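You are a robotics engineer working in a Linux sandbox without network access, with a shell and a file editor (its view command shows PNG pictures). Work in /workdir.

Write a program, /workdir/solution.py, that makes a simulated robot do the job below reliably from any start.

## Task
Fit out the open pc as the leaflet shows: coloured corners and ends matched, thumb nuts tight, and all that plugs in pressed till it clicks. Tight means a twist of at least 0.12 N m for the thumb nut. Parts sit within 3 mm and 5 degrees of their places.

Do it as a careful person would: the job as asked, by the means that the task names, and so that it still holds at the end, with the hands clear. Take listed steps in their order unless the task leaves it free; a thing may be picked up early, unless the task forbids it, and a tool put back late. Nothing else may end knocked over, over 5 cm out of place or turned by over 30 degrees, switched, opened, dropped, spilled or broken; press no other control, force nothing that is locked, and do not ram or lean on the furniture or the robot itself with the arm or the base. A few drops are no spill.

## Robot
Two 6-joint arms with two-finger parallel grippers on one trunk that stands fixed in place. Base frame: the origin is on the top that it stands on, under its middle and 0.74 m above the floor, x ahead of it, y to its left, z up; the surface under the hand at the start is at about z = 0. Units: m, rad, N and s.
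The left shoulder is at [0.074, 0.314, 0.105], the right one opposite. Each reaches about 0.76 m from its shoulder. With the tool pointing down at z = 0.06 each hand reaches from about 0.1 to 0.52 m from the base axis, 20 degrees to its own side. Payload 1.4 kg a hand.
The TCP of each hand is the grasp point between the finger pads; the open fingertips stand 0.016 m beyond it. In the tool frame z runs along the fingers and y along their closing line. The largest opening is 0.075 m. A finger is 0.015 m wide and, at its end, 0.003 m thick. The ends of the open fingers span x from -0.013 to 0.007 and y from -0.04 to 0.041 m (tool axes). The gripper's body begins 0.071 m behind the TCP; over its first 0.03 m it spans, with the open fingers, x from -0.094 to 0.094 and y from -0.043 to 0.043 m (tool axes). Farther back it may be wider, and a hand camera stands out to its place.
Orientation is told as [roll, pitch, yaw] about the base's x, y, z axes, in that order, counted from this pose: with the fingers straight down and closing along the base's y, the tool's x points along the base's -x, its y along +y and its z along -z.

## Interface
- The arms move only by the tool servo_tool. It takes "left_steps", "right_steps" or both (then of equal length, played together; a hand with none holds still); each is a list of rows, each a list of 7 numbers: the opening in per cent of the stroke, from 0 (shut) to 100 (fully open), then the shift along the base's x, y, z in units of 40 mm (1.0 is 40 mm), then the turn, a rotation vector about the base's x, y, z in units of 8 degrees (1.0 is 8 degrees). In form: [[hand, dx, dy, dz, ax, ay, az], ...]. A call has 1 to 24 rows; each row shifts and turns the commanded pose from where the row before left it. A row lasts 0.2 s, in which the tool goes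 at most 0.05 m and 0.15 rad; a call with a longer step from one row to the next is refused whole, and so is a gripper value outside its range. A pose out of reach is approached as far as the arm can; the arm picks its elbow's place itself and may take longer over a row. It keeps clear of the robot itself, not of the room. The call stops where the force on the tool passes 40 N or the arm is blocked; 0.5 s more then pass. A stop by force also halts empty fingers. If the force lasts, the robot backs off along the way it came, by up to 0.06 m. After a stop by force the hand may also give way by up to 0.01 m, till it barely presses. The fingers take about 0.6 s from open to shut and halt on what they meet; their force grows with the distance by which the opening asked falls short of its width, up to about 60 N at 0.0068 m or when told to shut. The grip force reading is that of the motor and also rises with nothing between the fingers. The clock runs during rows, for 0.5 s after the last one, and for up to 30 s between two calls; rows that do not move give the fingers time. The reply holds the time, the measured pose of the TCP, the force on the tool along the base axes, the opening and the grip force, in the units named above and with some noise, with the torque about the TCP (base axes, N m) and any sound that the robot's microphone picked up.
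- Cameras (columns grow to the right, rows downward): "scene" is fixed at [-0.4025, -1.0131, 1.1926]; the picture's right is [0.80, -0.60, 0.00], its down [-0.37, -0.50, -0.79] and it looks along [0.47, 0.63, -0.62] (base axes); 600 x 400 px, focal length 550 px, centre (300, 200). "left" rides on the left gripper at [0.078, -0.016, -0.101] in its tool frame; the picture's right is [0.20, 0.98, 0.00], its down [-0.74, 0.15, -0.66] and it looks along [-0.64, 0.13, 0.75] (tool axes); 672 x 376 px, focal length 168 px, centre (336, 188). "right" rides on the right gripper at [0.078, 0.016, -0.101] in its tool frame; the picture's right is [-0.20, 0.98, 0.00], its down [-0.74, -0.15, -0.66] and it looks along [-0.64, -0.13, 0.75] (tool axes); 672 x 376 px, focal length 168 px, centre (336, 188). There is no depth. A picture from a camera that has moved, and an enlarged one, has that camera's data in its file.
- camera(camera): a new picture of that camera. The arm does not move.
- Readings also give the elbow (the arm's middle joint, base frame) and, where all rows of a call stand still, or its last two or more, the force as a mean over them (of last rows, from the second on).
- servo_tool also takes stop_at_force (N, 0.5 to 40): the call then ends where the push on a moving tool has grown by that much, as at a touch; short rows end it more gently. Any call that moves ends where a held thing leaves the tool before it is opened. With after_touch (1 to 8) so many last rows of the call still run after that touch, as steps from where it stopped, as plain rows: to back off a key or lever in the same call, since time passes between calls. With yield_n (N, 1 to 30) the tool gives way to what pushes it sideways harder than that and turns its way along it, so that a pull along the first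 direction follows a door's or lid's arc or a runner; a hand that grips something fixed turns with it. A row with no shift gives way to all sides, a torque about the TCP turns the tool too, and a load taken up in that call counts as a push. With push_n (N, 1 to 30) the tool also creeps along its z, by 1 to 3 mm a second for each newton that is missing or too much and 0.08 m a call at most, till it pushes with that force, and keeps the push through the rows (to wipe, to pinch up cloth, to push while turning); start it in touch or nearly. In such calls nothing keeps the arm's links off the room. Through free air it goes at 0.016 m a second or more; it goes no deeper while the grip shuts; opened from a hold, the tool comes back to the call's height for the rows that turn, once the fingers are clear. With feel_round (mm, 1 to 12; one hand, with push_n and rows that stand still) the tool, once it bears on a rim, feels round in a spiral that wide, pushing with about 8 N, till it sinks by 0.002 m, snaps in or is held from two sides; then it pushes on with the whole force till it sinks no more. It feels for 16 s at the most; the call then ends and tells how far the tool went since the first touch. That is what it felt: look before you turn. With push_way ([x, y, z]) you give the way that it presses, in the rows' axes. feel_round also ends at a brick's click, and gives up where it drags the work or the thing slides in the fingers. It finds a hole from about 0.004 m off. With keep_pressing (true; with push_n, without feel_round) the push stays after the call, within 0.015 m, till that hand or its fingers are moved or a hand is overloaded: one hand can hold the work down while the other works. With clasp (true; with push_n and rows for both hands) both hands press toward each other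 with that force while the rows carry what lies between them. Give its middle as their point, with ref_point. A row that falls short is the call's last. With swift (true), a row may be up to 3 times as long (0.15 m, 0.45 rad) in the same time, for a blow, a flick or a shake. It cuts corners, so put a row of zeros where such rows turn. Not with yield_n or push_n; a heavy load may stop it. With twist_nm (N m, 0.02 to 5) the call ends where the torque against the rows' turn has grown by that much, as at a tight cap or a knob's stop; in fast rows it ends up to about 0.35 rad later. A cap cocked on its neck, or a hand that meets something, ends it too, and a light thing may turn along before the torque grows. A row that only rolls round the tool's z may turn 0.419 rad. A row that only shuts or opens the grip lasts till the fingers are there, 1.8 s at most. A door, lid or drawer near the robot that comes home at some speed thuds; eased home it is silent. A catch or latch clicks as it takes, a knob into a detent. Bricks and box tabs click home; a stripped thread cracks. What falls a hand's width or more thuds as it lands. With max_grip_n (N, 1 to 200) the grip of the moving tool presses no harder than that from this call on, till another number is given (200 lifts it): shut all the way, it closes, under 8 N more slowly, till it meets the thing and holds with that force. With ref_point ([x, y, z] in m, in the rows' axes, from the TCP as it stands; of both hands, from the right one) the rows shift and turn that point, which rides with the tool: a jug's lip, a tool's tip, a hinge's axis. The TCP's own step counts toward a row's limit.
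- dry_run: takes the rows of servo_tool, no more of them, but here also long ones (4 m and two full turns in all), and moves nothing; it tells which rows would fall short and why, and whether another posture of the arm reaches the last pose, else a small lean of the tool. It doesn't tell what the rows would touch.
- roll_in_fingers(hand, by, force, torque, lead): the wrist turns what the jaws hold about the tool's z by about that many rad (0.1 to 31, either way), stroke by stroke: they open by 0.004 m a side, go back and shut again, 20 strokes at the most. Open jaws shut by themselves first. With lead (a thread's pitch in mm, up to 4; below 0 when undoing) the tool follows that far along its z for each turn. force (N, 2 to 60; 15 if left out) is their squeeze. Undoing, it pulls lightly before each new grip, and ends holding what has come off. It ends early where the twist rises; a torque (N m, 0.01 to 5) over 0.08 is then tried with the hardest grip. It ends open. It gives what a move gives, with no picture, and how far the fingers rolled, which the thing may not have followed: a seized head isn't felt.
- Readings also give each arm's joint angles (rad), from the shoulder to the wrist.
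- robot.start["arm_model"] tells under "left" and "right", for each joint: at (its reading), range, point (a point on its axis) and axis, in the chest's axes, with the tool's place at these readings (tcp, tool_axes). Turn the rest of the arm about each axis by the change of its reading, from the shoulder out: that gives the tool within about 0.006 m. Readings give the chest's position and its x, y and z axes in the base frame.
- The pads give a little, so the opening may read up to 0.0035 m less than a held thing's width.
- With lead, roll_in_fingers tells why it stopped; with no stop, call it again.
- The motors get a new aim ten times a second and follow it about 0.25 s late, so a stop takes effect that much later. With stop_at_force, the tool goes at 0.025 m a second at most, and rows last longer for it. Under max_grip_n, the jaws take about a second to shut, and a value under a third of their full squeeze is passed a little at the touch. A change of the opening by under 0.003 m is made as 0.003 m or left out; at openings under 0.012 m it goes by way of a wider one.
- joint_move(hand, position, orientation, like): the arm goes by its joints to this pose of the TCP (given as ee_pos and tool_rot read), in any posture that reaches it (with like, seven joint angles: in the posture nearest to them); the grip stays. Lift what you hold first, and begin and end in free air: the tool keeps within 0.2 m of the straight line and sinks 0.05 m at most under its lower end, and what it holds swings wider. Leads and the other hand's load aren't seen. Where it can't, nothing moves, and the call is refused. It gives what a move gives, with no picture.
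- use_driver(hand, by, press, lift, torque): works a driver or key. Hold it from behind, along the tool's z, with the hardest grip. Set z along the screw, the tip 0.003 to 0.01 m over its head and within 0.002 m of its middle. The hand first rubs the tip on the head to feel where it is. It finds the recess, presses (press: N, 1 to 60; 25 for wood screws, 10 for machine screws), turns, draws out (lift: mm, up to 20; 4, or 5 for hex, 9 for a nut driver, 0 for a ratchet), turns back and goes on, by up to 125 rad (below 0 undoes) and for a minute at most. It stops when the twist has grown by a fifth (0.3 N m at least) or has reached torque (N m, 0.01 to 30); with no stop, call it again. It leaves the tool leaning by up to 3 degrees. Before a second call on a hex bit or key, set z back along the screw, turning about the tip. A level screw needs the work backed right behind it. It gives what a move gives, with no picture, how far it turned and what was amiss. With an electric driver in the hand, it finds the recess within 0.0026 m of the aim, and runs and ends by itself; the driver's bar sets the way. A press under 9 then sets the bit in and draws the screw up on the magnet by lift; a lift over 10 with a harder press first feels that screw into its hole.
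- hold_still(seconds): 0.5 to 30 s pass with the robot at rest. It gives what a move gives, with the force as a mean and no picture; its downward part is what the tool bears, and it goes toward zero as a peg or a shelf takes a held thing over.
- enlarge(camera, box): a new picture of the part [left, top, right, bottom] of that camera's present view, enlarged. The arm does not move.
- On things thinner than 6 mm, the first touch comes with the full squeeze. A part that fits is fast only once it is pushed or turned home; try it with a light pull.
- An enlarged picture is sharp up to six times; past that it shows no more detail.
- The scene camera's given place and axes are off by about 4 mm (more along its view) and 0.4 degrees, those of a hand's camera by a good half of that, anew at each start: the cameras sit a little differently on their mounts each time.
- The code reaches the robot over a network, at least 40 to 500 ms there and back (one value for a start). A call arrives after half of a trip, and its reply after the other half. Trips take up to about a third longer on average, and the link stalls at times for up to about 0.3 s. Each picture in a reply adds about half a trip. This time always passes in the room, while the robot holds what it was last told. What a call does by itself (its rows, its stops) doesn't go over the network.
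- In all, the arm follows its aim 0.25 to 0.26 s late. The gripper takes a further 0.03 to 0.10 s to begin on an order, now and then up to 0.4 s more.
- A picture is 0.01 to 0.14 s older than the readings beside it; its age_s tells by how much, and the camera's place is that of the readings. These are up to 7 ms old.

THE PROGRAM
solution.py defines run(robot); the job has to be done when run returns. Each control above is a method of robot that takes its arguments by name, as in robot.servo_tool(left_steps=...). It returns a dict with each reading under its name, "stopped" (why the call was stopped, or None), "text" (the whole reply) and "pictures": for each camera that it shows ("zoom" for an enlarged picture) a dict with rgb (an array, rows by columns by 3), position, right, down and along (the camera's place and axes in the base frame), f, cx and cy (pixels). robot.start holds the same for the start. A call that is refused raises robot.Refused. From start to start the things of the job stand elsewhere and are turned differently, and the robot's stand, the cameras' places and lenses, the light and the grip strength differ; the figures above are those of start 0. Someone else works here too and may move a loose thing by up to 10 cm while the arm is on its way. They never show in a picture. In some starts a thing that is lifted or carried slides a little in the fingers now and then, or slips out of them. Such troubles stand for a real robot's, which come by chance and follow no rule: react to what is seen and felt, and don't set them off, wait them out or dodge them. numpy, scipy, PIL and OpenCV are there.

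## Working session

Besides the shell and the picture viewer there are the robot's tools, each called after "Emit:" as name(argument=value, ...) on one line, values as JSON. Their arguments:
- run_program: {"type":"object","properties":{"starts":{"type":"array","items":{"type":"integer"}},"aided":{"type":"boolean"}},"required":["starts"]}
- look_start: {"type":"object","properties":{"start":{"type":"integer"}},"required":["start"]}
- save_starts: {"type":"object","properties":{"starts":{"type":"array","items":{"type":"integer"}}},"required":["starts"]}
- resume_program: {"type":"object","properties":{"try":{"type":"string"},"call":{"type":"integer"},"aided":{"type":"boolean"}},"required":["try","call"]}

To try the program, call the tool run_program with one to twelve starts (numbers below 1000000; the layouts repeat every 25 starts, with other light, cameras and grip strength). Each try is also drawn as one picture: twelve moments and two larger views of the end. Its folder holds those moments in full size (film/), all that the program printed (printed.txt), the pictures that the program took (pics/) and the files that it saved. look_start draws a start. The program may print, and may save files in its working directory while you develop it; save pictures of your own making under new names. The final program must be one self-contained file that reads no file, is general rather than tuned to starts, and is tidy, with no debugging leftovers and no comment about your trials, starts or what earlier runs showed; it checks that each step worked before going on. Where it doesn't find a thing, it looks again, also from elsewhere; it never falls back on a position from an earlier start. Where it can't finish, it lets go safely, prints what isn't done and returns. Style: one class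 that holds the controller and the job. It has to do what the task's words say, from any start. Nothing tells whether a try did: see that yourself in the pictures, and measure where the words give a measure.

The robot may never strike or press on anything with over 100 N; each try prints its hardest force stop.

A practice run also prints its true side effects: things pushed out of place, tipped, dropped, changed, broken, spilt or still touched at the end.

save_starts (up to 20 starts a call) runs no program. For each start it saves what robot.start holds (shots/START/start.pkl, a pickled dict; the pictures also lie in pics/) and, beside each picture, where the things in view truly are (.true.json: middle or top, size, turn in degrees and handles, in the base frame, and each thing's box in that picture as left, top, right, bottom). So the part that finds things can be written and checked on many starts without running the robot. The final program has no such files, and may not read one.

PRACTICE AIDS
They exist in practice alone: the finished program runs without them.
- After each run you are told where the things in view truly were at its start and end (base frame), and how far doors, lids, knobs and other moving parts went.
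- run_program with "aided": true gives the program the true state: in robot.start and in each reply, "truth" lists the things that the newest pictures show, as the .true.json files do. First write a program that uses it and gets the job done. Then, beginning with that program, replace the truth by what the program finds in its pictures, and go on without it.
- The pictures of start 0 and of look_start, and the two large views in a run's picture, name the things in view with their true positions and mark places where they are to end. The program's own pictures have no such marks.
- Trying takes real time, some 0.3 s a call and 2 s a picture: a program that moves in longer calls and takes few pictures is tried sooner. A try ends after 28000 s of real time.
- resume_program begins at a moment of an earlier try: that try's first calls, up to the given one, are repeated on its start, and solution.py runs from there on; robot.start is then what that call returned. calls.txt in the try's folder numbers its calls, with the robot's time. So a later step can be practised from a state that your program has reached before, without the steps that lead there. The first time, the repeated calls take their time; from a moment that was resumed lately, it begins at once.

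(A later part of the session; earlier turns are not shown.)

```bash
cd /workdir; cat src/g_robot.py src/k_work.py
```

```text
# ---------------------------------------------------------------- the job

class Trouble(Exception):
    """A step did not go as planned."""


class Assembler:
    """Drives both arms, keeps track of the things on the table and fits the parts into the PC."""

    def __init__(self, robot):
        self.robot = robot
        self.random = np.random.default_rng(0)
        self.arms = [Record(name=name, side=side, offsets=np.zeros(6), play=np.zeros(6), trim=np.zeros(6), load=None,
                            opening=STROKE, joints=unchain(side, read_pose(robot.start, name)), white=None)
                     for name, side in (("left", 1), ("right", -1))]
        self.clicks = 0
        self.attempt = None    # the arm last sent to work, and its joint angles there
        self.setbacks = []    # the attempts that failed in the step at hand
        self.note(robot.start)
        for arm in self.arms:
            arm.aim = read_pose(robot.start, arm.name)
            whole = robot.start["pictures"][arm.name]
            arm.given_mount = arm.mount = inverse(arm.aim) @ camera_pose(whole)
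            arm.lens = Record(f=whole["f"], centre=np.array([whole["cx"], whole["cy"]]),
                              size=np.array(whole["rgb"].shape[1::-1]))
        self.stand = np.eye(4)
        self.pc = Record(kind=None, shape=pc_shape(), pose=None)
        self.kinds = part_kinds()
        self.things = []
        self.fixtures = relief([(fixtures_shape(), np.eye(4))], np.zeros(MAP_SIZE))[..., 0] * np.float32(1e-4)
        self.clutter = np.zeros(MAP_SIZE // 2, np.float32)
        self.ground = self.fixtures
        self.levels = None

    # ------------------------------------------------------------ where the arms are

    def note(self, reply):
        """Takes in the readings of a reply."""
        for arm in self.arms:
            joints = read_joints(reply, arm.name, arm.side)
            arm.play = np.clip(arm.play - (joints - arm.joints), -PLAY, PLAY)
            arm.joints = joints
            arm.width = reply[arm.name + "_gripper_width"]
            arm.force = np.array(reply[arm.name + "_wrist_force"])
            arm.torque = np.array(reply[arm.name + "_ft_torque"])
        self.clicks += "snap" in str(reply.get("heard"))
        return reply

    def other(self, arm):
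        return self.arms[arm is self.arms[0]]

    def links(self, arm, joints):
        """Where the arm truly is at these readings."""
        joints = joints + arm.offsets
        links = chain(arm.side, joints + sag(arm.side, joints))
        return Record(tool=self.stand @ links.tool, points=apply(self.stand, links.points))

    def tool(self, arm):
        return self.links(arm, arm.joints + arm.play).tool

    def solve(self, arm, tool):
        """The readings at which the tool truly has this pose."""
        joints = unchain(arm.side, inverse(self.stand) @ tool)
        return joints - sag(arm.side, joints) - arm.offsets

    def reach(self, arm, joints):
        return np.minimum(leeway(joints), leeway(joints + arm.offsets))

    def present(self, without=()):
        """All that is known to rest on the table or in the PC."""
        held = [arm.load.part for arm in self.arms if arm.load]
        return [thing for thing in [self.pc] + self.things
                if thing.pose is not None and not any(thing is t for t in [*without, *held])]

    def scene(self, without=()):
        return [(thing.shape, thing.pose) for thing in self.present(without)]

    def chart(self, *without):
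        self.levels = relief(self.scene(without), self.ground)

    def room(self, arm, joints, opening, load=None, company=None):
        """The least distance of the arm and its load from the things and from company, at each row of joints."""
        links = self.links(arm, joints)
        hand = hand_skin(arm.side)
        points = hand_points(arm.side, links.tool, opening)
        room = (room_over(self.levels, points, np.where(hand.room > 0, 1, 2.5)) - hand.room).min(-1)
        _, upper, elbow, pitch, wrist, _ = np.moveaxis(links.points[..., None, :], -3, 0)
        limbs = np.concatenate([elbow + k * (pitch - elbow) for k in np.linspace(0, 1, 6)] + [wrist], -2)
        room = np.minimum(room, room_over(self.levels, limbs).min(-1) - 0.04)
        rough = points[..., hand.room > 3 * MM, :]
        if load:
            carried = apply(links.tool @ load.pose, load.part.shape.skin)
            room = np.minimum(room, room_over(self.levels, carried).min(-1))
            rough = np.concatenate([rough, carried], -2)
        room = np.minimum(room, room_along(upper, elbow, rough).min(-1) - 0.04)
        room = np.minimum(room, 1.5 * room_to_trunk(arm.side, joints, opening))
        if company:
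            room = np.minimum(room, self.room_from(company, np.concatenate([points, rough], -2), limbs))
        return room

    def room_from(self, arm, points, limbs):
        """The least distance of each row of points, and of limbs around them, from this arm."""
        links = self.links(arm, arm.joints)
        joints = np.r_[links.points[1:5], [apply(links.tool, [-0.044, 0, -0.1])]]
        bones = list(zip(joints, joints[1:]))
        room = np.min([room_along(a, b, limbs).min(-1) - 0.09 for a, b in bones]
                      + [room_along(a, b, points[..., ::5, :]).min(-1) - 0.055 for a, b in bones[:3]], 0)
        near = length(points[:, 0] - links.tool[:3, 3]) < 0.35
        if near.any():
            local = apply(inverse(links.tool), points[near])
            beside = room_beside(hand_solids(arm.side, round(arm.width, 3)), local)
            if arm.load:
                beside = np.minimum(beside, room_beside(arm.load.part.shape.bulk, apply(inverse(arm.load.pose), local)))
            room[near] = np.minimum(room[near], beside.min(-1))
        return room

    # ------------------------------------------------------------ moving

    def send(self, arm, aims, rest=0, **options):
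        """Commands these read poses, a row each; gives the reply of the last call."""
        aims = np.concatenate([[arm.aim], aims, np.repeat([aims[-1] if len(aims) else arm.aim], rest, 0)])
        turns = log_rot(aims[1:, :3, :3] @ np.swapaxes(aims[:-1, :3, :3], 1, 2)) / (8 * DEG)
        shifts = np.diff(aims[:, :3, 3], axis=0) / 0.04
        rows = np.c_[np.full(len(turns), arm.opening / STROKE * 100), shifts, turns]
        for first in range(0, len(rows), 24):
            batch = aims[first:first + 25]
            reply = self.note(self.robot.servo_tool(**{arm.name + "_steps": rows[first:first + 24].tolist()}, **options))
            reply["short"] = any("out of reach" in key for key in reply)
            arm.aim = batch[-1]
            if reply["stopped"] or reply["short"]:
                arm.aim = chain(arm.side, arm.joints).tool
                break
        return reply

    def glide(self, arm, waypoints, pace=1.0, rest=0, **options):
        """Moves through these joint angles, easing in and out."""
        corners = np.r_[[unchain(arm.side, arm.aim)], waypoints]
        dense = np.concatenate([np.linspace(a, b, 20, endpoint=False) for a, b in zip(corners, corners[1:])]
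                               + [corners[-1:]])
        tools = chain(arm.side, dense).tool
        steps = gap(tools[:-1], tools[1:])
        effort = np.r_[0, np.cumsum(np.maximum(length(steps[:, :3]) / 0.135, length(steps[:, 3:]) / 0.045) + 1e-9)]
        count = max(1, math.ceil(effort[-1] / pace + min(1.5, effort[-1])))
        speeds = np.minimum(1, np.minimum(np.arange(count) + 0.8, count - np.arange(count) - 0.3) / 2)
        speeds = np.minimum(speeds * effort[-1] / speeds.sum(), 1)
        marks = np.cumsum(speeds)
        if marks[-1] < effort[-1] - 1e-6:
            marks = np.linspace(0, effort[-1], count + 1)[1:]
        joints = np.stack([np.interp(marks, effort, column) for column in dense.T], -1)
        reply = self.send(arm, chain(arm.side, joints).tool, rest, **options)
        if reply["short"] or (reply["stopped"] and not options):
            raise Trouble(f"the {arm.name} arm was held up: {reply['stopped'] or 'out of reach'}")
        return reply

    def anchor(self, arm):
        """Sets the command to where the hand is, in free air, so that it is known from here on."""
        here = chain(arm.side, arm.joints).tool
        angles = Rotation.from_matrix(here[:3, :3] @ DOWNWARD).as_euler("xyz")
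        try:
            self.note(self.robot.joint_move(hand=arm.name, position=here[:3, 3].tolist(), orientation=angles.tolist(),
                                            like=np.insert(arm.joints, 2, 0).tolist()))
            arm.aim = here
        except self.robot.Refused:
            pass

    def route(self, arm, goal):
        """Waypoints from here to these joint angles that keep the arm clear, or None."""
        start, opening = arm.joints, max(arm.opening, arm.width) if not arm.load else arm.width
        ends = self.room(arm, np.array([start, goal]), opening, arm.load, self.other(arm))
        tips = chain(arm.side, np.array([start, goal])).tool[:, :3, 3]

        def clear(a, b):
            joints = np.linspace(a, b, int(np.abs((b - a) * [2, 2, 2, 1.5, 1, 0.6]).max() / 0.07) + 3)
            away = length(chain(arm.side, joints).tool[:, None, :3, 3] - tips)
            needed = np.minimum(0.022, (ends - 2 * MM + 0.2 * away).min(1))
            return self.reach(arm, b) > min(0.01, self.reach(arm, goal) - 1e-3) and (
                self.room(arm, joints, opening, arm.load, self.other(arm)) >= needed).all()

        if clear(start, goal):
            return [goal]
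        lifts = [np.array([0, -up, back, -0.3 * back, 0, 0]) for up, back in ((0.15, 0), (0.3, 0.15), (0.45, 0.4))]
        lifts += [self.random.normal([0, -0.3, 0.1, -0.2, 0, 0], [0.15, 0.2, 0.3, 0.2, 0.2, 0.1]) for _ in range(14)]
        leaving, arriving = [start], [goal]
        for lift in lifts:
            if clear(start, start + lift):
                leaving.append(start + lift)
                for via in arriving:
                    if clear(start + lift, via):
                        return [start + lift, via, goal]
            if self.reach(arm, goal + lift) > 0.01 and clear(goal + lift, goal):
                arriving.append(goal + lift)
                for via in leaving:
                    if clear(via, goal + lift):
                        return [via, goal + lift, goal]
        return None

    def travel(self, arm, goal, rest=0):
        waypoints = self.route(arm, goal)
        if waypoints is None:
            raise Trouble(f"no clear way for the {arm.name} arm")
        self.glide(arm, waypoints, rest=rest)

    def posture(self, arm, heading, radius, height, tilt):
        """Joint angles with the hand at this radius and heading (outward is positive) from its shoulder."""
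        turn = spin(Z, arm.side * heading)
        place = shoulder(arm.side) * [1, 1, 0] + turn @ [radius, 0, height]
        return unchain(arm.side, pose(turn @ spin(Y, -tilt) @ DOWNWARD, place))

    def parking(self, arm):
        return self.posture(arm, 0.7, 0.18, 0.24, 0.45)

    def park(self, arm):
        goal = self.parking(arm)
        if np.abs(goal - arm.joints).max() > 0.1:
            self.travel(arm, goal)

    def grip(self, arm, opening, **options):
        arm.opening = float(np.clip(opening, 0, STROKE))
        return self.send(arm, np.zeros((0, 4, 4)), 1, **options)

    # ------------------------------------------------------------ looking

    def picture(self, arm, middle, zoom):
        """An enlarged picture from this hand, around a pixel of its whole view."""
        size = arm.lens.size
        half = size / 2 / np.clip(zoom, 1.01, 6)
        middle = np.clip(middle, half + 0.01, size - half - 0.01)
        shot = self.robot.enlarge(camera=arm.name, box=[*(middle - half), *(middle + half)])["pictures"]["zoom"]
        joints = unchain(arm.side, camera_pose(shot) @ inverse(arm.given_mount)) + arm.play
        tool = self.links(arm, joints).tool
        return Record(arm=arm, joints=joints, tool=tool, pose=tool @ arm.mount, own=self.robot_scene(arm, tool),
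                      rgb=cv2.GaussianBlur(np.asarray(shot["rgb"], np.uint8), (0, 0), 0.7), white=arm.white,
                      f=shot["f"], centre=np.array([shot["cx"], shot["cy"]]), size=size)

    def robot_scene(self, arm, tool):
        """What a hand's camera may see of the robot: its own fingers and upper arm, and the other arm."""
        other = self.other(arm)
        theirs = self.links(other, other.joints + other.play)
        return ([(fingers_shape(round(arm.width, 4)), tool), (hand_shape(other.side, round(other.width, 4)), theirs.tool)]
                + arm_scene(self.links(arm, arm.joints))[:1] + arm_scene(theirs))

    def look_at(self, arm, points, spare=0.0):
        """A picture from this hand that holds these points, with some m to spare around them."""
        lens = arm.lens
        local = apply(inverse(self.tool(arm) @ arm.mount), points)
        pixels = np.clip(project(lens, local), 0, lens.size)
        extent = np.ptp(pixels, axis=0) + 2 * spare * lens.f / np.median(local[:, Z])
        return self.picture(arm, (pixels.min(0) + pixels.max(0)) / 2, (lens.size / np.maximum(extent, 1)).min())

    def viewpoints(self, arm, targets, distances, lowest=0.35):
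        """Joint angles, spread at random, from which the hand's camera sees a target past its fingers."""
        count = len(targets)
        draw = lambda low, high: self.random.uniform(low, high, count)
        heading, rise = draw(-math.pi, math.pi), np.arcsin(draw(lowest, 1))
        ray = -np.stack([np.cos(rise) * np.cos(heading), np.cos(rise) * np.sin(heading), np.sin(rise)], -1)
        in_camera = axes_from([0, -0.55, 1], [0, 1, 0])
        turn = axes_from(ray, self.random.normal(size=(count, 3))) @ in_camera.T
        joints = self.solve(arm, pose(turn, targets - ray * draw(*distances)[:, None]) @ inverse(arm.mount))
        return joints[(self.reach(arm, joints) > 0.08) & (np.abs(joints[:, 4] - math.pi / 2) < 0.8)]

    # ------------------------------------------------------------ moving finely

    def ease(self, arm, joints, rest=3, **options):
        """A short smooth move of the command to these joint angles."""
        start = unchain(arm.side, arm.aim)
        step = gap(arm.aim, chain(arm.side, joints).tool)
        count = 4 + int(max(length(step[:3]) / 0.06, length(step[3:]) / 0.02))
        shares = (1 - np.cos(np.arange(1, count + 1) * math.pi / count)) / 2
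        reply = self.send(arm, chain(arm.side, start + shares[:, None] * (joints - start)).tool, rest, **options)
        if reply["short"] or (reply["stopped"] and not options):
            raise Trouble(f"the {arm.name} arm was held up: {reply['stopped'] or 'out of reach'}")
        return reply

    def step_to(self, arm, tool):
        """Moves toward this pose and learns by how much the joints trail; gives what is left to go."""
        joints = self.solve(arm, tool)
        self.ease(arm, joints + arm.trim)
        arm.trim = np.clip(arm.trim + 0.8 * (joints - arm.joints - arm.play), -0.1, 0.1)
        here = self.tool(arm)
        trace('   step z %.1f left' % (here[2, 3] / MM), (tool - here)[:3, 3] / MM, 'rot', gap(here, tool)[:3] / DEG, 'F', arm.force, 'lead', (unchain(arm.side, arm.aim) - arm.joints) * 1e3, level=2)  #dbg
        return Record(shift=(tool - here)[:3, 3], turn=length(gap(here, tool)[:3]))

    def strain(self, arm, way):
        """The force with which the hand pushes this way, beyond what friction may take."""
        here = self.tool(arm)
        slope = (self.solve(arm, shifted(here, MM * way)) - self.solve(arm, here)) / MM
        return (STIFFNESS * (unchain(arm.side, arm.aim) - arm.joints)) @ slope - FRICTION @ np.abs(slope)

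    def relax(self, arm):
        """Takes the push off the hand and leaves it where it is."""
        arm.trim = np.zeros(6)
        self.ease(arm, arm.joints, 2)

    def steer(self, arm, tool, within, weights=1):
        """Brings the tool to this pose in free air."""
        for _ in range(7):
            left = self.step_to(arm, tool)
            if length(left.shift * weights) < within and left.turn < 12 * within:
                break

    def creep(self, arm, tool, stride):
        """Goes straight to this pose step by step; gives how far short of it something stopped the hand."""
        start = self.tool(arm)[:3, 3]
        way, distance = unit(tool[:3, 3] - start), length(tool[:3, 3] - start)
        left = distance
        for _ in range(int(distance / stride) + 10):
            before = left
            self.step_to(arm, shifted(tool, -way * max(left - stride, 0)))
            left = (tool[:3, 3] - self.tool(arm)[:3, 3]) @ way
            if left < 0.6 * MM or (before - left < 0.4 * stride and self.strain(arm, way) > 1):
                break
        return left

    def press(self, arm, most):
        """Presses the held part down ever harder, till it clicks or the force is at its most; tells whether it clicked."""
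        joints, clicks = arm.joints, self.clicks
        lean = lambda force: self.ease(arm, joints + deflection(arm.side, joints, -force * UP), 2, max_grip_n=200)
        for force in (8, 16, 22, 27, 31, 35, 38, 41, 44, 47, 50):
            stopped = lean(force)["stopped"]
            trace('   press', force, 'moved', (self.tool(arm) - self.links(arm, joints).tool)[:3, 3] / MM, 'F', arm.force, level=1.5)  #dbg
            if stopped or self.clicks > clicks or arm.force[Z] > most or force > 1.4 * most:
                break
        trace('pressed', force, 'F', arm.force, 'click' if self.clicks > clicks else 'silent')  #dbg
        if not stopped:
            lean(3)
        self.relax(arm)
        return self.clicks > clicks

    def withdraw(self, arm, shift, rest=0):
        """Moves the hand straight by this shift, as far as the arm reaches."""
        joints = self.solve(arm, shifted(self.tool(arm), np.linspace(0, 1, 9)[1:, None] * shift))
        joints = joints[np.minimum.accumulate(self.reach(arm, joints + arm.trim)) > 0.005]
        if len(joints):
            self.glide(arm, joints + arm.trim, 0.3, rest)

    def go_near(self, arm, tool):
        """Brings the tool to this pose by a clear way and lets it settle there."""
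        joints = self.solve(arm, tool)
        self.attempt = arm, joints
        if np.abs(joints - arm.joints).max() > 0.12:
            self.travel(arm, joints)
            arm.trim = np.zeros(6)
        self.steer(arm, tool, 3 * MM)
```

```bash
cd /workdir; cat src/l_look.py src/m_hand.py src/n_job.py
```

```text
    # ------------------------------------------------------------ looking closely

    def look_over(self, arm, shape, frame, spare):
        return self.look_at(arm, apply(frame, shape.bulk[0].points), spare)

    def post_witness(self, arm, shape, frame):
        """Brings the other hand to where its camera sees a shape from the side; gives a list of the hands that see it."""
        other, links = self.other(arm), self.links(arm, arm.joints)
        points = apply(frame, shape.skin[::len(shape.skin) // 20 + 1])
        middle = points.mean(0)
        joints = self.viewpoints(other, np.tile(middle, (6000, 1)), (0.18, 0.55), 0.35 if middle[Z] < 0.1 else -0.2)[:400]
        sights = (self.links(other, joints).tool @ other.mount)[:, :3, 3] - middle
        lines = points + np.geomspace(0.008, 0.16, 8)[:, None, None, None] * unit(sights)[:, None]
        free = (room_over(self.levels, lines) >= 0) & (room_along(*links.points[2:4], lines) > 0.04)
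        free &= room_beside(hand_solids(arm.side, round(arm.width, 3)), apply(inverse(links.tool), lines)) > 0
        parallax = length(np.cross(unit(sights), unit((links.tool @ arm.mount)[:3, 3] - middle)))
        worth = free.all(0).mean(1) * parallax * (0.7 + np.abs(unit(sights) @ links.tool[:3, Y]))
        options = joints[np.argsort(-worth / np.maximum(length(sights), 0.28))[:60]]
        for goal in options[self.room(other, options, other.opening, None, arm) > 0.04][:4] if len(options) else []:
            waypoints = self.route(other, goal)
            if waypoints:
                self.glide(other, waypoints, rest=3)
                return [arm, other]
        trace('NO WITNESS', len(joints))  #dbg
        return [arm]

    def inspect(self, arm, part):
        """Tells from close by where a resting part is; gives how far that is from where it was thought to be."""
        kind, before = part.kind, part.pose
        view, = self.prepare([self.look_over(arm, part.shape, part.pose, 0.02)], [part])
        others = self.scene([part])
        merit = lambda seen: seen.found * math.sqrt(max(seen.look, 0))
        rest = lambda frame: bedded(kind, frame, view.pose[:3, 3])
        best = max((weigh([view], kind, rest(frame), others) for frame in [before] + mistakable(kind, before)), key=merit)
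        if merit(best) < 0.3:
            near = lambda points: length(points - apply(before, part.shape.middle)) < 0.04
            best = max(best, detect([view], kind, near, others, self.random) or best, key=merit)
        trace('inspect', kind.name, 'found %.2f look %.2f' % (best.found, best.look), steps(before, best.pose), 'at', best.pose[:3, 3] / MM)  #dbg
        shot([view], part.shape, best.pose, others, 'inspect')  #dbg
        if merit(best) < 0.12:
            self.lose(part, "is not where it was")
        part.pose = aligned(kind, rest(best.pose), before)
        return length(apply(part.pose, part.shape.skin) - apply(before, part.shape.skin)).max()

    def lose(self, part, why):
        part.last, part.pose, part.seat = apply(part.pose, part.shape.middle), None, None
        raise Trouble(f"the {part.kind.name} {why}")

    def feel_load(self, arm):
        """Checks that the part is still between the fingers; gives its pose."""
        load = arm.load
        load.part.pose = self.tool(arm) @ load.pose
        if arm.width < max(load.width - 5.5 * MM, 2.5 * MM) and arm.width < 0.6 * load.width:
            arm.load = None
            load.part.kind = tumbled(load.part.kind)
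            self.lose(load.part, "slipped out of the fingers")
        return load.part.pose

    def fit_load(self, arm, views, others):
        """Tells from these views, its own hand's first, how a part sits in the fingers."""
        load, tool = arm.load, views[0].tool
        spread = about(pose(position=-PAD) @ load.pose, doubt([1, 3, 1], [2, 0.8, 2])) / (1 if len(views) > 1 else 6)
        seen = home_in(views, load.part.shape, tool @ load.pose, spread, others, self.random, 0.9, 4)
        trace('load', load.part.kind.name, 'views %d found %.2f width %.1f' % (len(views), seen.found, arm.width / MM), steps(pose(position=PAD), aligned(load.part.kind, inverse(tool) @ seen.pose, load.pose) @ inverse(load.pose) @ pose(position=PAD)))  #dbg
        shot(views, load.part.shape, seen.pose, others, 'load')  #dbg
        if seen.found > 0.2:
            load.pose = aligned(load.part.kind, inverse(tool) @ seen.pose, load.pose)

    def check_load(self, arm, witness=False):
        """Looks how the part sits in the fingers, in free air."""
        shape, frame = arm.load.part.shape, self.feel_load(arm)
        hands = self.post_witness(arm, shape, frame) if witness else [arm]
        views = [self.look_over(arm, shape, self.feel_load(arm), 0.015)]
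        for other in hands[1:]:
            fingers, tool = fingers_shape(round(arm.width, 4)), views[0].tool
            side = self.look_at(other, np.r_[apply(frame, shape.skin), apply(tool, fingers.skin)], 0.01)
            holder = side.own.pop(1)
            if register(side, fingers, tool, apply(tool, PAD), [(shape, frame)], self.random) > 0.2:
                side.own.append(holder)
                views.append(side)
        self.fit_load(arm, views, [])

    def base_of(self, kind):
        return next((t for t in self.things if t.kind and t.kind.name == kind.base), self.pc)

    def seat_views(self, hands, part, frame):
        """Pictures of a part and its seat from these hands, each laid onto what the part is fitted to."""
        base, views = self.base_of(part.kind), []
        points = np.r_[apply(part.pose, part.shape.skin), apply(frame, np.c_[0.05 * np.array(SIGNS), np.zeros(4)])]
        for hand in hands:
            view = self.look_at(hand, points, 0.008)
            others = self.scene([base, part]) + [(part.shape, part.pose)]
            found = register(view, base.shape, base.pose, frame[:3, 3], others, self.random)
            shot([view], base.shape, base.pose, others, 'base')  #dbg
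            if found > 0.2:
                views.append(view)
            elif not views:
                raise Trouble(f"the seat of the {part.kind.name} could not be made out")
        return views

    def sight_seat(self, hands, frame):
        """Looks at the held part over its seat; gives the seat's pose as the first hand's readings have it."""
        arm = hands[0]
        self.feel_load(arm)
        views = self.seat_views(hands, arm.load.part, frame)
        self.fit_load(arm, views, self.scene())
        return self.links(arm, views[0].joints).tool @ inverse(views[0].tool) @ frame

    def check_seated(self, hands, part, frame, clicked=False):
        """Looks at a part that was let go in its seat; tells by how much it stands too high."""
        views = self.seat_views(hands, part, frame)
        others, shape = self.scene([part]), part.shape
        seen = home_in(views, shape, part.pose, about(pose(position=-shape.middle), doubt(1.5, 1.5)), others, self.random, 0.4, 4)
        part.pose = aligned(part.kind, seen.pose, frame)
        off = gap(frame, part.pose)
        trace('seated', part.kind.name, 'views %d found %.2f' % (len(views), seen.found), steps(frame, part.pose))  #dbg
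        shot(views, shape, part.pose, others, 'seated')  #dbg
        if seen.found < 0.15 and not clicked:
            part.kind = tumbled(part.kind)
            self.lose(part, "is not to be seen in its seat")
        if not clicked and (length(off[3:5]) > 3.5 * MM or length(off[:2]) > part.kind.slant):
            part.kind, part.seat = tumbled(part.kind), None
            raise Trouble(f"the {part.kind.name} sits askew")
        return off[5]

    # ------------------------------------------------------------ handling the parts

    def close_on(self, arm, part, width):
        """Shuts the fingers and checks that the part is between them."""
        opening = arm.opening
        self.grip(arm, 0)
        self.grip(arm, 0)
        trace('closed width %.1f for %.1f' % (arm.width / MM, width / MM), level=1 if abs(arm.width - width + MM) > MM else 2)  #dbg
        if not -4.5 * MM < arm.width - width < 2.5 * MM:
            self.grip(arm, opening)
            raise Trouble(f"the fingers missed the {part.kind.name}")

    def grasp(self, arm, part, grip):
        self.close_on(arm, part, grip.width)
        arm.load = Record(part=part, pose=inverse(grip.pose), width=grip.width)

    def release(self, arm):
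        load, arm.load = arm.load, None
        load.part.pose = self.tool(arm) @ load.pose
        self.grip(arm, load.width + 2 * SLACK)

    def take(self, arm, part, grip):
        """Picks a part up, unless a close look shows it to lie otherwise."""
        self.chart()
        self.park(self.other(arm))
        self.grip(arm, grip.width + 2 * SLACK)
        across = (part.pose @ grip.pose)[:3, Y]
        way = unit(UP - across * across[Z])
        self.go_near(arm, shifted(part.pose @ grip.pose, HOVER * way))
        if self.inspect(arm, part) > 5 * MM:
            return
        self.steer(arm, shifted(part.pose @ grip.pose, 0.75 * HOVER * way), 1.5 * MM)
        if self.creep(arm, part.pose @ grip.pose, 8 * MM) > 3 * MM:
            raise Trouble(f"the fingers met something over the {part.kind.name}")
        self.grasp(arm, part, grip)
        self.withdraw(arm, HOVER * UP, 3)
        self.check_load(arm)

    def set_down(self, arm, frame):
        """Stands the held part on the table."""
        self.park(self.other(arm))
        self.go_near(arm, shifted(frame @ inverse(arm.load.pose), 0.5 * HOVER * UP))
        self.check_load(arm)
        if self.creep(arm, shifted(frame @ inverse(arm.load.pose), -4 * MM * UP), 5 * MM) > 9 * MM:
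            raise Trouble(f"something lies where the {arm.load.part.kind.name} was to be set down")
        self.relax(arm)
        self.release(arm)
        self.withdraw(arm, HOVER * UP)

    def hand_over(self, giver, joints, grip):
        """Passes the held part to the other hand."""
        taker, part = self.other(giver), giver.load.part
        self.chart()
        self.park(taker)
        self.grip(taker, grip.width + 2 * SLACK)
        self.go_near(giver, self.links(giver, joints).tool)
        before = giver.load.pose
        self.check_load(giver, witness=True)
        if length(apply(giver.load.pose @ grip.pose, PAD) - apply(before @ grip.pose, PAD)) > 6 * MM:
            return
        frame = self.feel_load(giver)
        self.go_near(taker, frame @ grip.pose @ BACK)
        for back in (0.6, 0):
            self.feel_load(giver)
            view = self.look_over(taker, part.shape, frame, 0.02)
            spread = about(pose(position=-part.shape.middle), doubt(0.6, 3 if back else 1.5))
            seen = home_in([view], part.shape, frame, spread, [], self.random, 0.3)
            trace('offer found %.2f' % seen.found, steps(frame, seen.pose))  #dbg
            shot([view], part.shape, seen.pose, [], 'offer')  #dbg
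            frame = seen.pose if seen.found > 0.2 else frame
            if self.creep(taker, frame @ grip.pose @ pose(position=[0, 0, -back * HOVER]), 8 * MM) > 3 * MM:
                raise Trouble(f"the {taker.name} hand could not get at the {part.kind.name}")
        self.grasp(taker, part, grip)
        self.release(giver)
        self.withdraw(giver, -HOVER * self.tool(giver)[:3, Z])
        self.park(giver)
        self.check_load(taker)

    def insert(self, arm, seat):
        """Brings the held part over its seat and presses it home, unless a look shows that its grip won't do."""
        load, part, kind = arm.load, arm.load.part, arm.load.part.kind
        self.chart()
        self.park(self.other(arm))
        frames = self.seat_poses(kind, seat)
        costs = lambda: self.rate_seats(arm, kind, frames, as_grips([(inverse(load.pose), load.width, 0)]))
        seen = frame = frames[costs().argmin()]
        over = lambda height: shifted(seen, height * UP) @ inverse(load.pose)
        height = lambda: apply(inverse(seen) @ self.tool(arm) @ load.pose, part.shape.foot)[:, Z].max()
        self.go_near(arm, over(kind.entry + 0.012))
        hands = self.post_witness(arm, part.shape, shifted(frame, kind.entry * UP))
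        seen = self.sight_seat(hands, frame)
        if np.isinf(costs().min()):
            return
        self.steer(arm, over(kind.entry + 0.007), 1.5 * MM)
        seen = self.sight_seat(hands, frame)
        for aside in PECKS:
            seen = shifted(seen, frame[:3, :2] @ aside)
            self.creep(arm, over(kind.entry + 0.003), 4 * MM)
            self.steer(arm, over(kind.entry + 0.003), 0.5 * MM, [1, 1, 0.25])
            self.creep(arm, over(-3 * MM), 3 * MM)
            trace('touch', steps(seen, self.tool(arm) @ load.pose), 'height %.1f' % (height() / MM))  #dbg
            seen = self.sight_seat(hands, frame)
            trace('  seen', steps(seen, self.tool(arm) @ load.pose), 'height %.1f' % (height() / MM))  #dbg
            self.relax(arm)
            if height() < 0.7 * kind.entry:
                break
        else:
            raise Trouble(f"the {kind.name} does not go into its seat")
        clicked = any(self.press(arm, kind.force) for _ in range(3 if kind.clicks else 1))
        if kind.clicks and not clicked:
            raise Trouble(f"the {kind.name} does not click")
        self.feel_load(arm)
        self.release(arm)
        part.pose = frame @ inverse(seen) @ part.pose
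        self.withdraw(arm, 0.7 * HOVER * UP, 3)
        if self.check_seated(hands, part, frame, clicked) > kind.proud + 2.2 * MM and not clicked:
            part.kind = tumbled(kind)
            raise Trouble(f"the {kind.name} stands too high")
        part.seat = seat

    def plan_strokes(self, nut):
        """The arm that can turn a nut farthest in one grip, and the tool's poses on that stroke in the nut's axes."""
        self.chart(nut)
        turns = pose(spin(Z, np.arange(0, -360, -10) * DEG), [0, 0, 0.0295])
        best = Record(worth=0)
        for arm, tilt in itertools.product(self.arms, range(0, 41, 8)):
            grips = turns @ pose(spin(Y, -tilt * DEG) @ DOWNWARD) @ pose(position=[0, 0, -TIP])
            free = np.isfinite(self.rate(arm, self.pc.pose @ pose(position=nut.seat) @ grips, np.full(36, 0.022), 0.02))
            order = np.roll(np.arange(36), -free.argmin())
            run = max(np.split(order, np.nonzero(~free[order])[0]), key=len)[1:20]
            best = max(best, Record(worth=(len(run) - 1) * (1 - tilt / 55), arm=arm, grips=grips[run], tilt=tilt), key=lambda r: r.worth)
        if best.worth == 0:
            raise Trouble("no way was found to turn the thumb nut")
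        trace('strokes', best.arm.name, 'tilt', best.tilt, 'run', len(best.grips))  #dbg
        return best.arm, best.grips

    def stroke(self, arm, nut, tools):
        """Grips a nut, turns it through these poses and goes back open; gives the angle and whether the twist stopped it."""
        self.steer(arm, tools[0], 1.2 * MM, [1, 1, 0.6])
        self.close_on(arm, nut, 0.0165)
        start, joints = self.tool(arm), self.solve(arm, tools)
        reply = self.glide(arm, (joints + deflection(arm.side, joints, -3 * UP))[1:], rest=1, twist_nm=TIGHT)
        reached = length(gap(tools, self.tool(arm))[:, :3]).argmin()
        angle = length(gap(start, self.tool(arm))[:3])
        trace('stroke %.0f' % (angle / DEG), 'tq', arm.torque[2] * 1e3, 'F', arm.force, (self.tool(arm) - tools[reached])[:3, 3] / MM, reply['stopped'] or '', level=1.5)  #dbg
        self.relax(arm)
        self.grip(arm, 0.033)
        self.glide(arm, self.solve(arm, shifted(tools[reached::-1], 2 * MM * UP)))
        return angle, "twist" in str(reply["stopped"]) or "torque" in str(reply["stopped"])

    def tighten(self, nut):
        """Screws a nut down on its stud; tells whether it is tight."""
        arm, grips = self.plan_strokes(nut)
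        frame = self.pc.pose @ pose(position=nut.seat)
        self.chart()
        self.park(self.other(arm))
        self.grip(arm, 0.033)
        self.go_near(arm, shifted(frame @ grips[0], 0.7 * HOVER * UP))
        view, = self.seat_views([arm], nut, frame)
        seen = self.links(arm, view.joints).tool @ inverse(view.tool) @ frame
        left = max(gap(frame, nut.pose)[5], 0)
        tools = lambda: shifted(seen, max(left, 0) * UP) @ grips
        if self.creep(arm, tools()[0], 8 * MM) > 4 * MM:
            raise Trouble("the fingers met something over the thumb nut")
        stops = 0
        while stops < 2 and left > -3 * MM:
            angle, stopped = self.stroke(arm, nut, tools())
            left -= PITCH * max(angle, 0.5) / (2 * math.pi)
            stops = stops + 1 if stopped else 0
        trace('tightened: left %.1f stops %d' % (left / MM, stops))  #dbg
        self.withdraw(arm, 0.7 * HOVER * UP)
        self.anchor(arm)
        nut.pose = shifted(frame, max(left, 0) * UP)
        hands = self.post_witness(arm, nut.shape, frame)
        return self.check_seated(hands, nut, frame) < 1.8 * MM and stops == 2

    # ------------------------------------------------------------ the steps of the leaflet

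    def recover(self):
        """Eases both hands off whatever they touch and takes them clear."""
        self.chart()
        for arm in sorted(self.arms, key=lambda arm: bool(arm.load)):
            try:
                self.relax(arm)
                tool, other = self.tool(arm), self.other(arm)
                room = lambda tools: self.room(arm, self.solve(arm, tools), arm.width, arm.load, other)
                if room(tool[None])[0] < 0.02:
                    ways = HOVER * np.array([UP, -tool[:3, Z]])
                    self.withdraw(arm, ways[(room(shifted(tool, ways / 3)) + room(shifted(tool, ways))).argmax()])
                self.anchor(arm)
                if not arm.load:
                    self.park(arm)
            except Trouble as trouble:
                print(f"While clearing the hands, {trouble}.")

    def persist(self, step, *arguments):
        """Repeats a step till it tells that it is done, and clears the hands after each setback."""
        self.setbacks = []
        for _ in range(30):
            try:
                if step(*arguments):
                    return
            except (Trouble, self.robot.Refused) as trouble:
                print(f"Trying again: {trouble}.")
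                save(self, 'trouble')  #dbg
                self.recover()
                self.setbacks.append(self.attempt)
                if len(self.setbacks) > SETBACKS:
                    raise Trouble(trouble) from None
        raise Trouble("it does not get on")

    def advance(self, kind, seat):
        """Does the next thing that brings a part of this kind into this seat; tells whether it is home."""
        parts = [thing for thing in self.things if thing.kind and thing.kind.name == kind.name]
        for part in parts:
            if part.seat is not None and np.array_equal(part.seat, seat):
                return not kind.proud or self.tighten(part)
            if part.pose is None and (part.last is not None or all(p.pose is None or p.seat is not None for p in parts)):
                self.look_for(part)
        held = [arm.load.part for arm in self.arms if arm.load and self.feel_load(arm) is not None]
        loose = [part for part in parts if part.seat is None and part.pose is not None]
        blocking = [part for part in loose if length(part.pose[:2, 3] - apply(self.pc.pose, seat)[:2]) < 0.015]
        if not loose:
            raise Trouble(f"no {kind.name} was found")
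        part, plan = min(((part, self.plan(part, seat)) for part in held or blocking or loose), key=lambda pair: pair[1].cost)
        if plan.cost == np.inf:
            if not held:
                self.look_around(apply(part.pose, part.shape.middle), 0.1, 3, [part])
            raise Trouble(f"no way was found to fit the {kind.name}")
        if held:
            plan.then()
        else:
            self.take(plan.arm, part, plan.grip)
        return False

    def let_go(self):
        """Puts what is held down on the table, gently, and takes both hands away."""
        for arm in self.arms:
            try:
                if arm.load:
                    self.chart()
                    load = arm.load
                    turns = np.array([spin(Z, yaw * DEG) @ spin(Y, tilt * DEG) @ DOWNWARD @ load.pose[:3, :3]
                                      for yaw in range(0, 360, 45) for tilt in (-30, 0, 30)])
                    points = apply(pose(turns), load.part.shape.skin)
                    middles = np.c_[points.mean(1)[:, :2], points[..., Z].min(1)]
                    spots = self.free_spots(load.part.kind, 6)[::12, None, :3, 3]
                    frames = pose(turns, spots - middles).reshape(-1, 4, 4)
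                    grips = as_grips([(inverse(load.pose), load.width, 0)])
                    self.set_down(arm, frames[self.rate_picks(arm, load.part.kind, frames, grips).argmin()])
            except (Trouble, self.robot.Refused, ValueError) as trouble:
                print(f"While letting go, {trouble}.")
        self.recover()

    def get_ready(self):
        """Finds the PC, learns the arms' errors on it and takes stock of the table."""
        views = [view for arm in self.arms for view in self.sweep(arm, (0.6, -0.1, -0.8))]
        self.find_pc(views)
        self.calibrate()
        self.take_stock(views)
        return True

    def work(self):
        """Does the job in the leaflet's order."""
        steps = [(kind, seat) for kind in self.kinds for seat in kind.seats]
        try:
            self.wake()
            self.persist(self.get_ready)
            while steps:
                self.persist(self.advance, *steps[0])
                steps.pop(0)
            print("The PC is fitted out.")
        except (Trouble, self.robot.Refused) as trouble:
            print(f"Stopped: {trouble}. Not fitted: {', '.join(kind.name for kind, _ in steps)}.")
        self.let_go()


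def run(robot):
    Assembler(robot).work()
```

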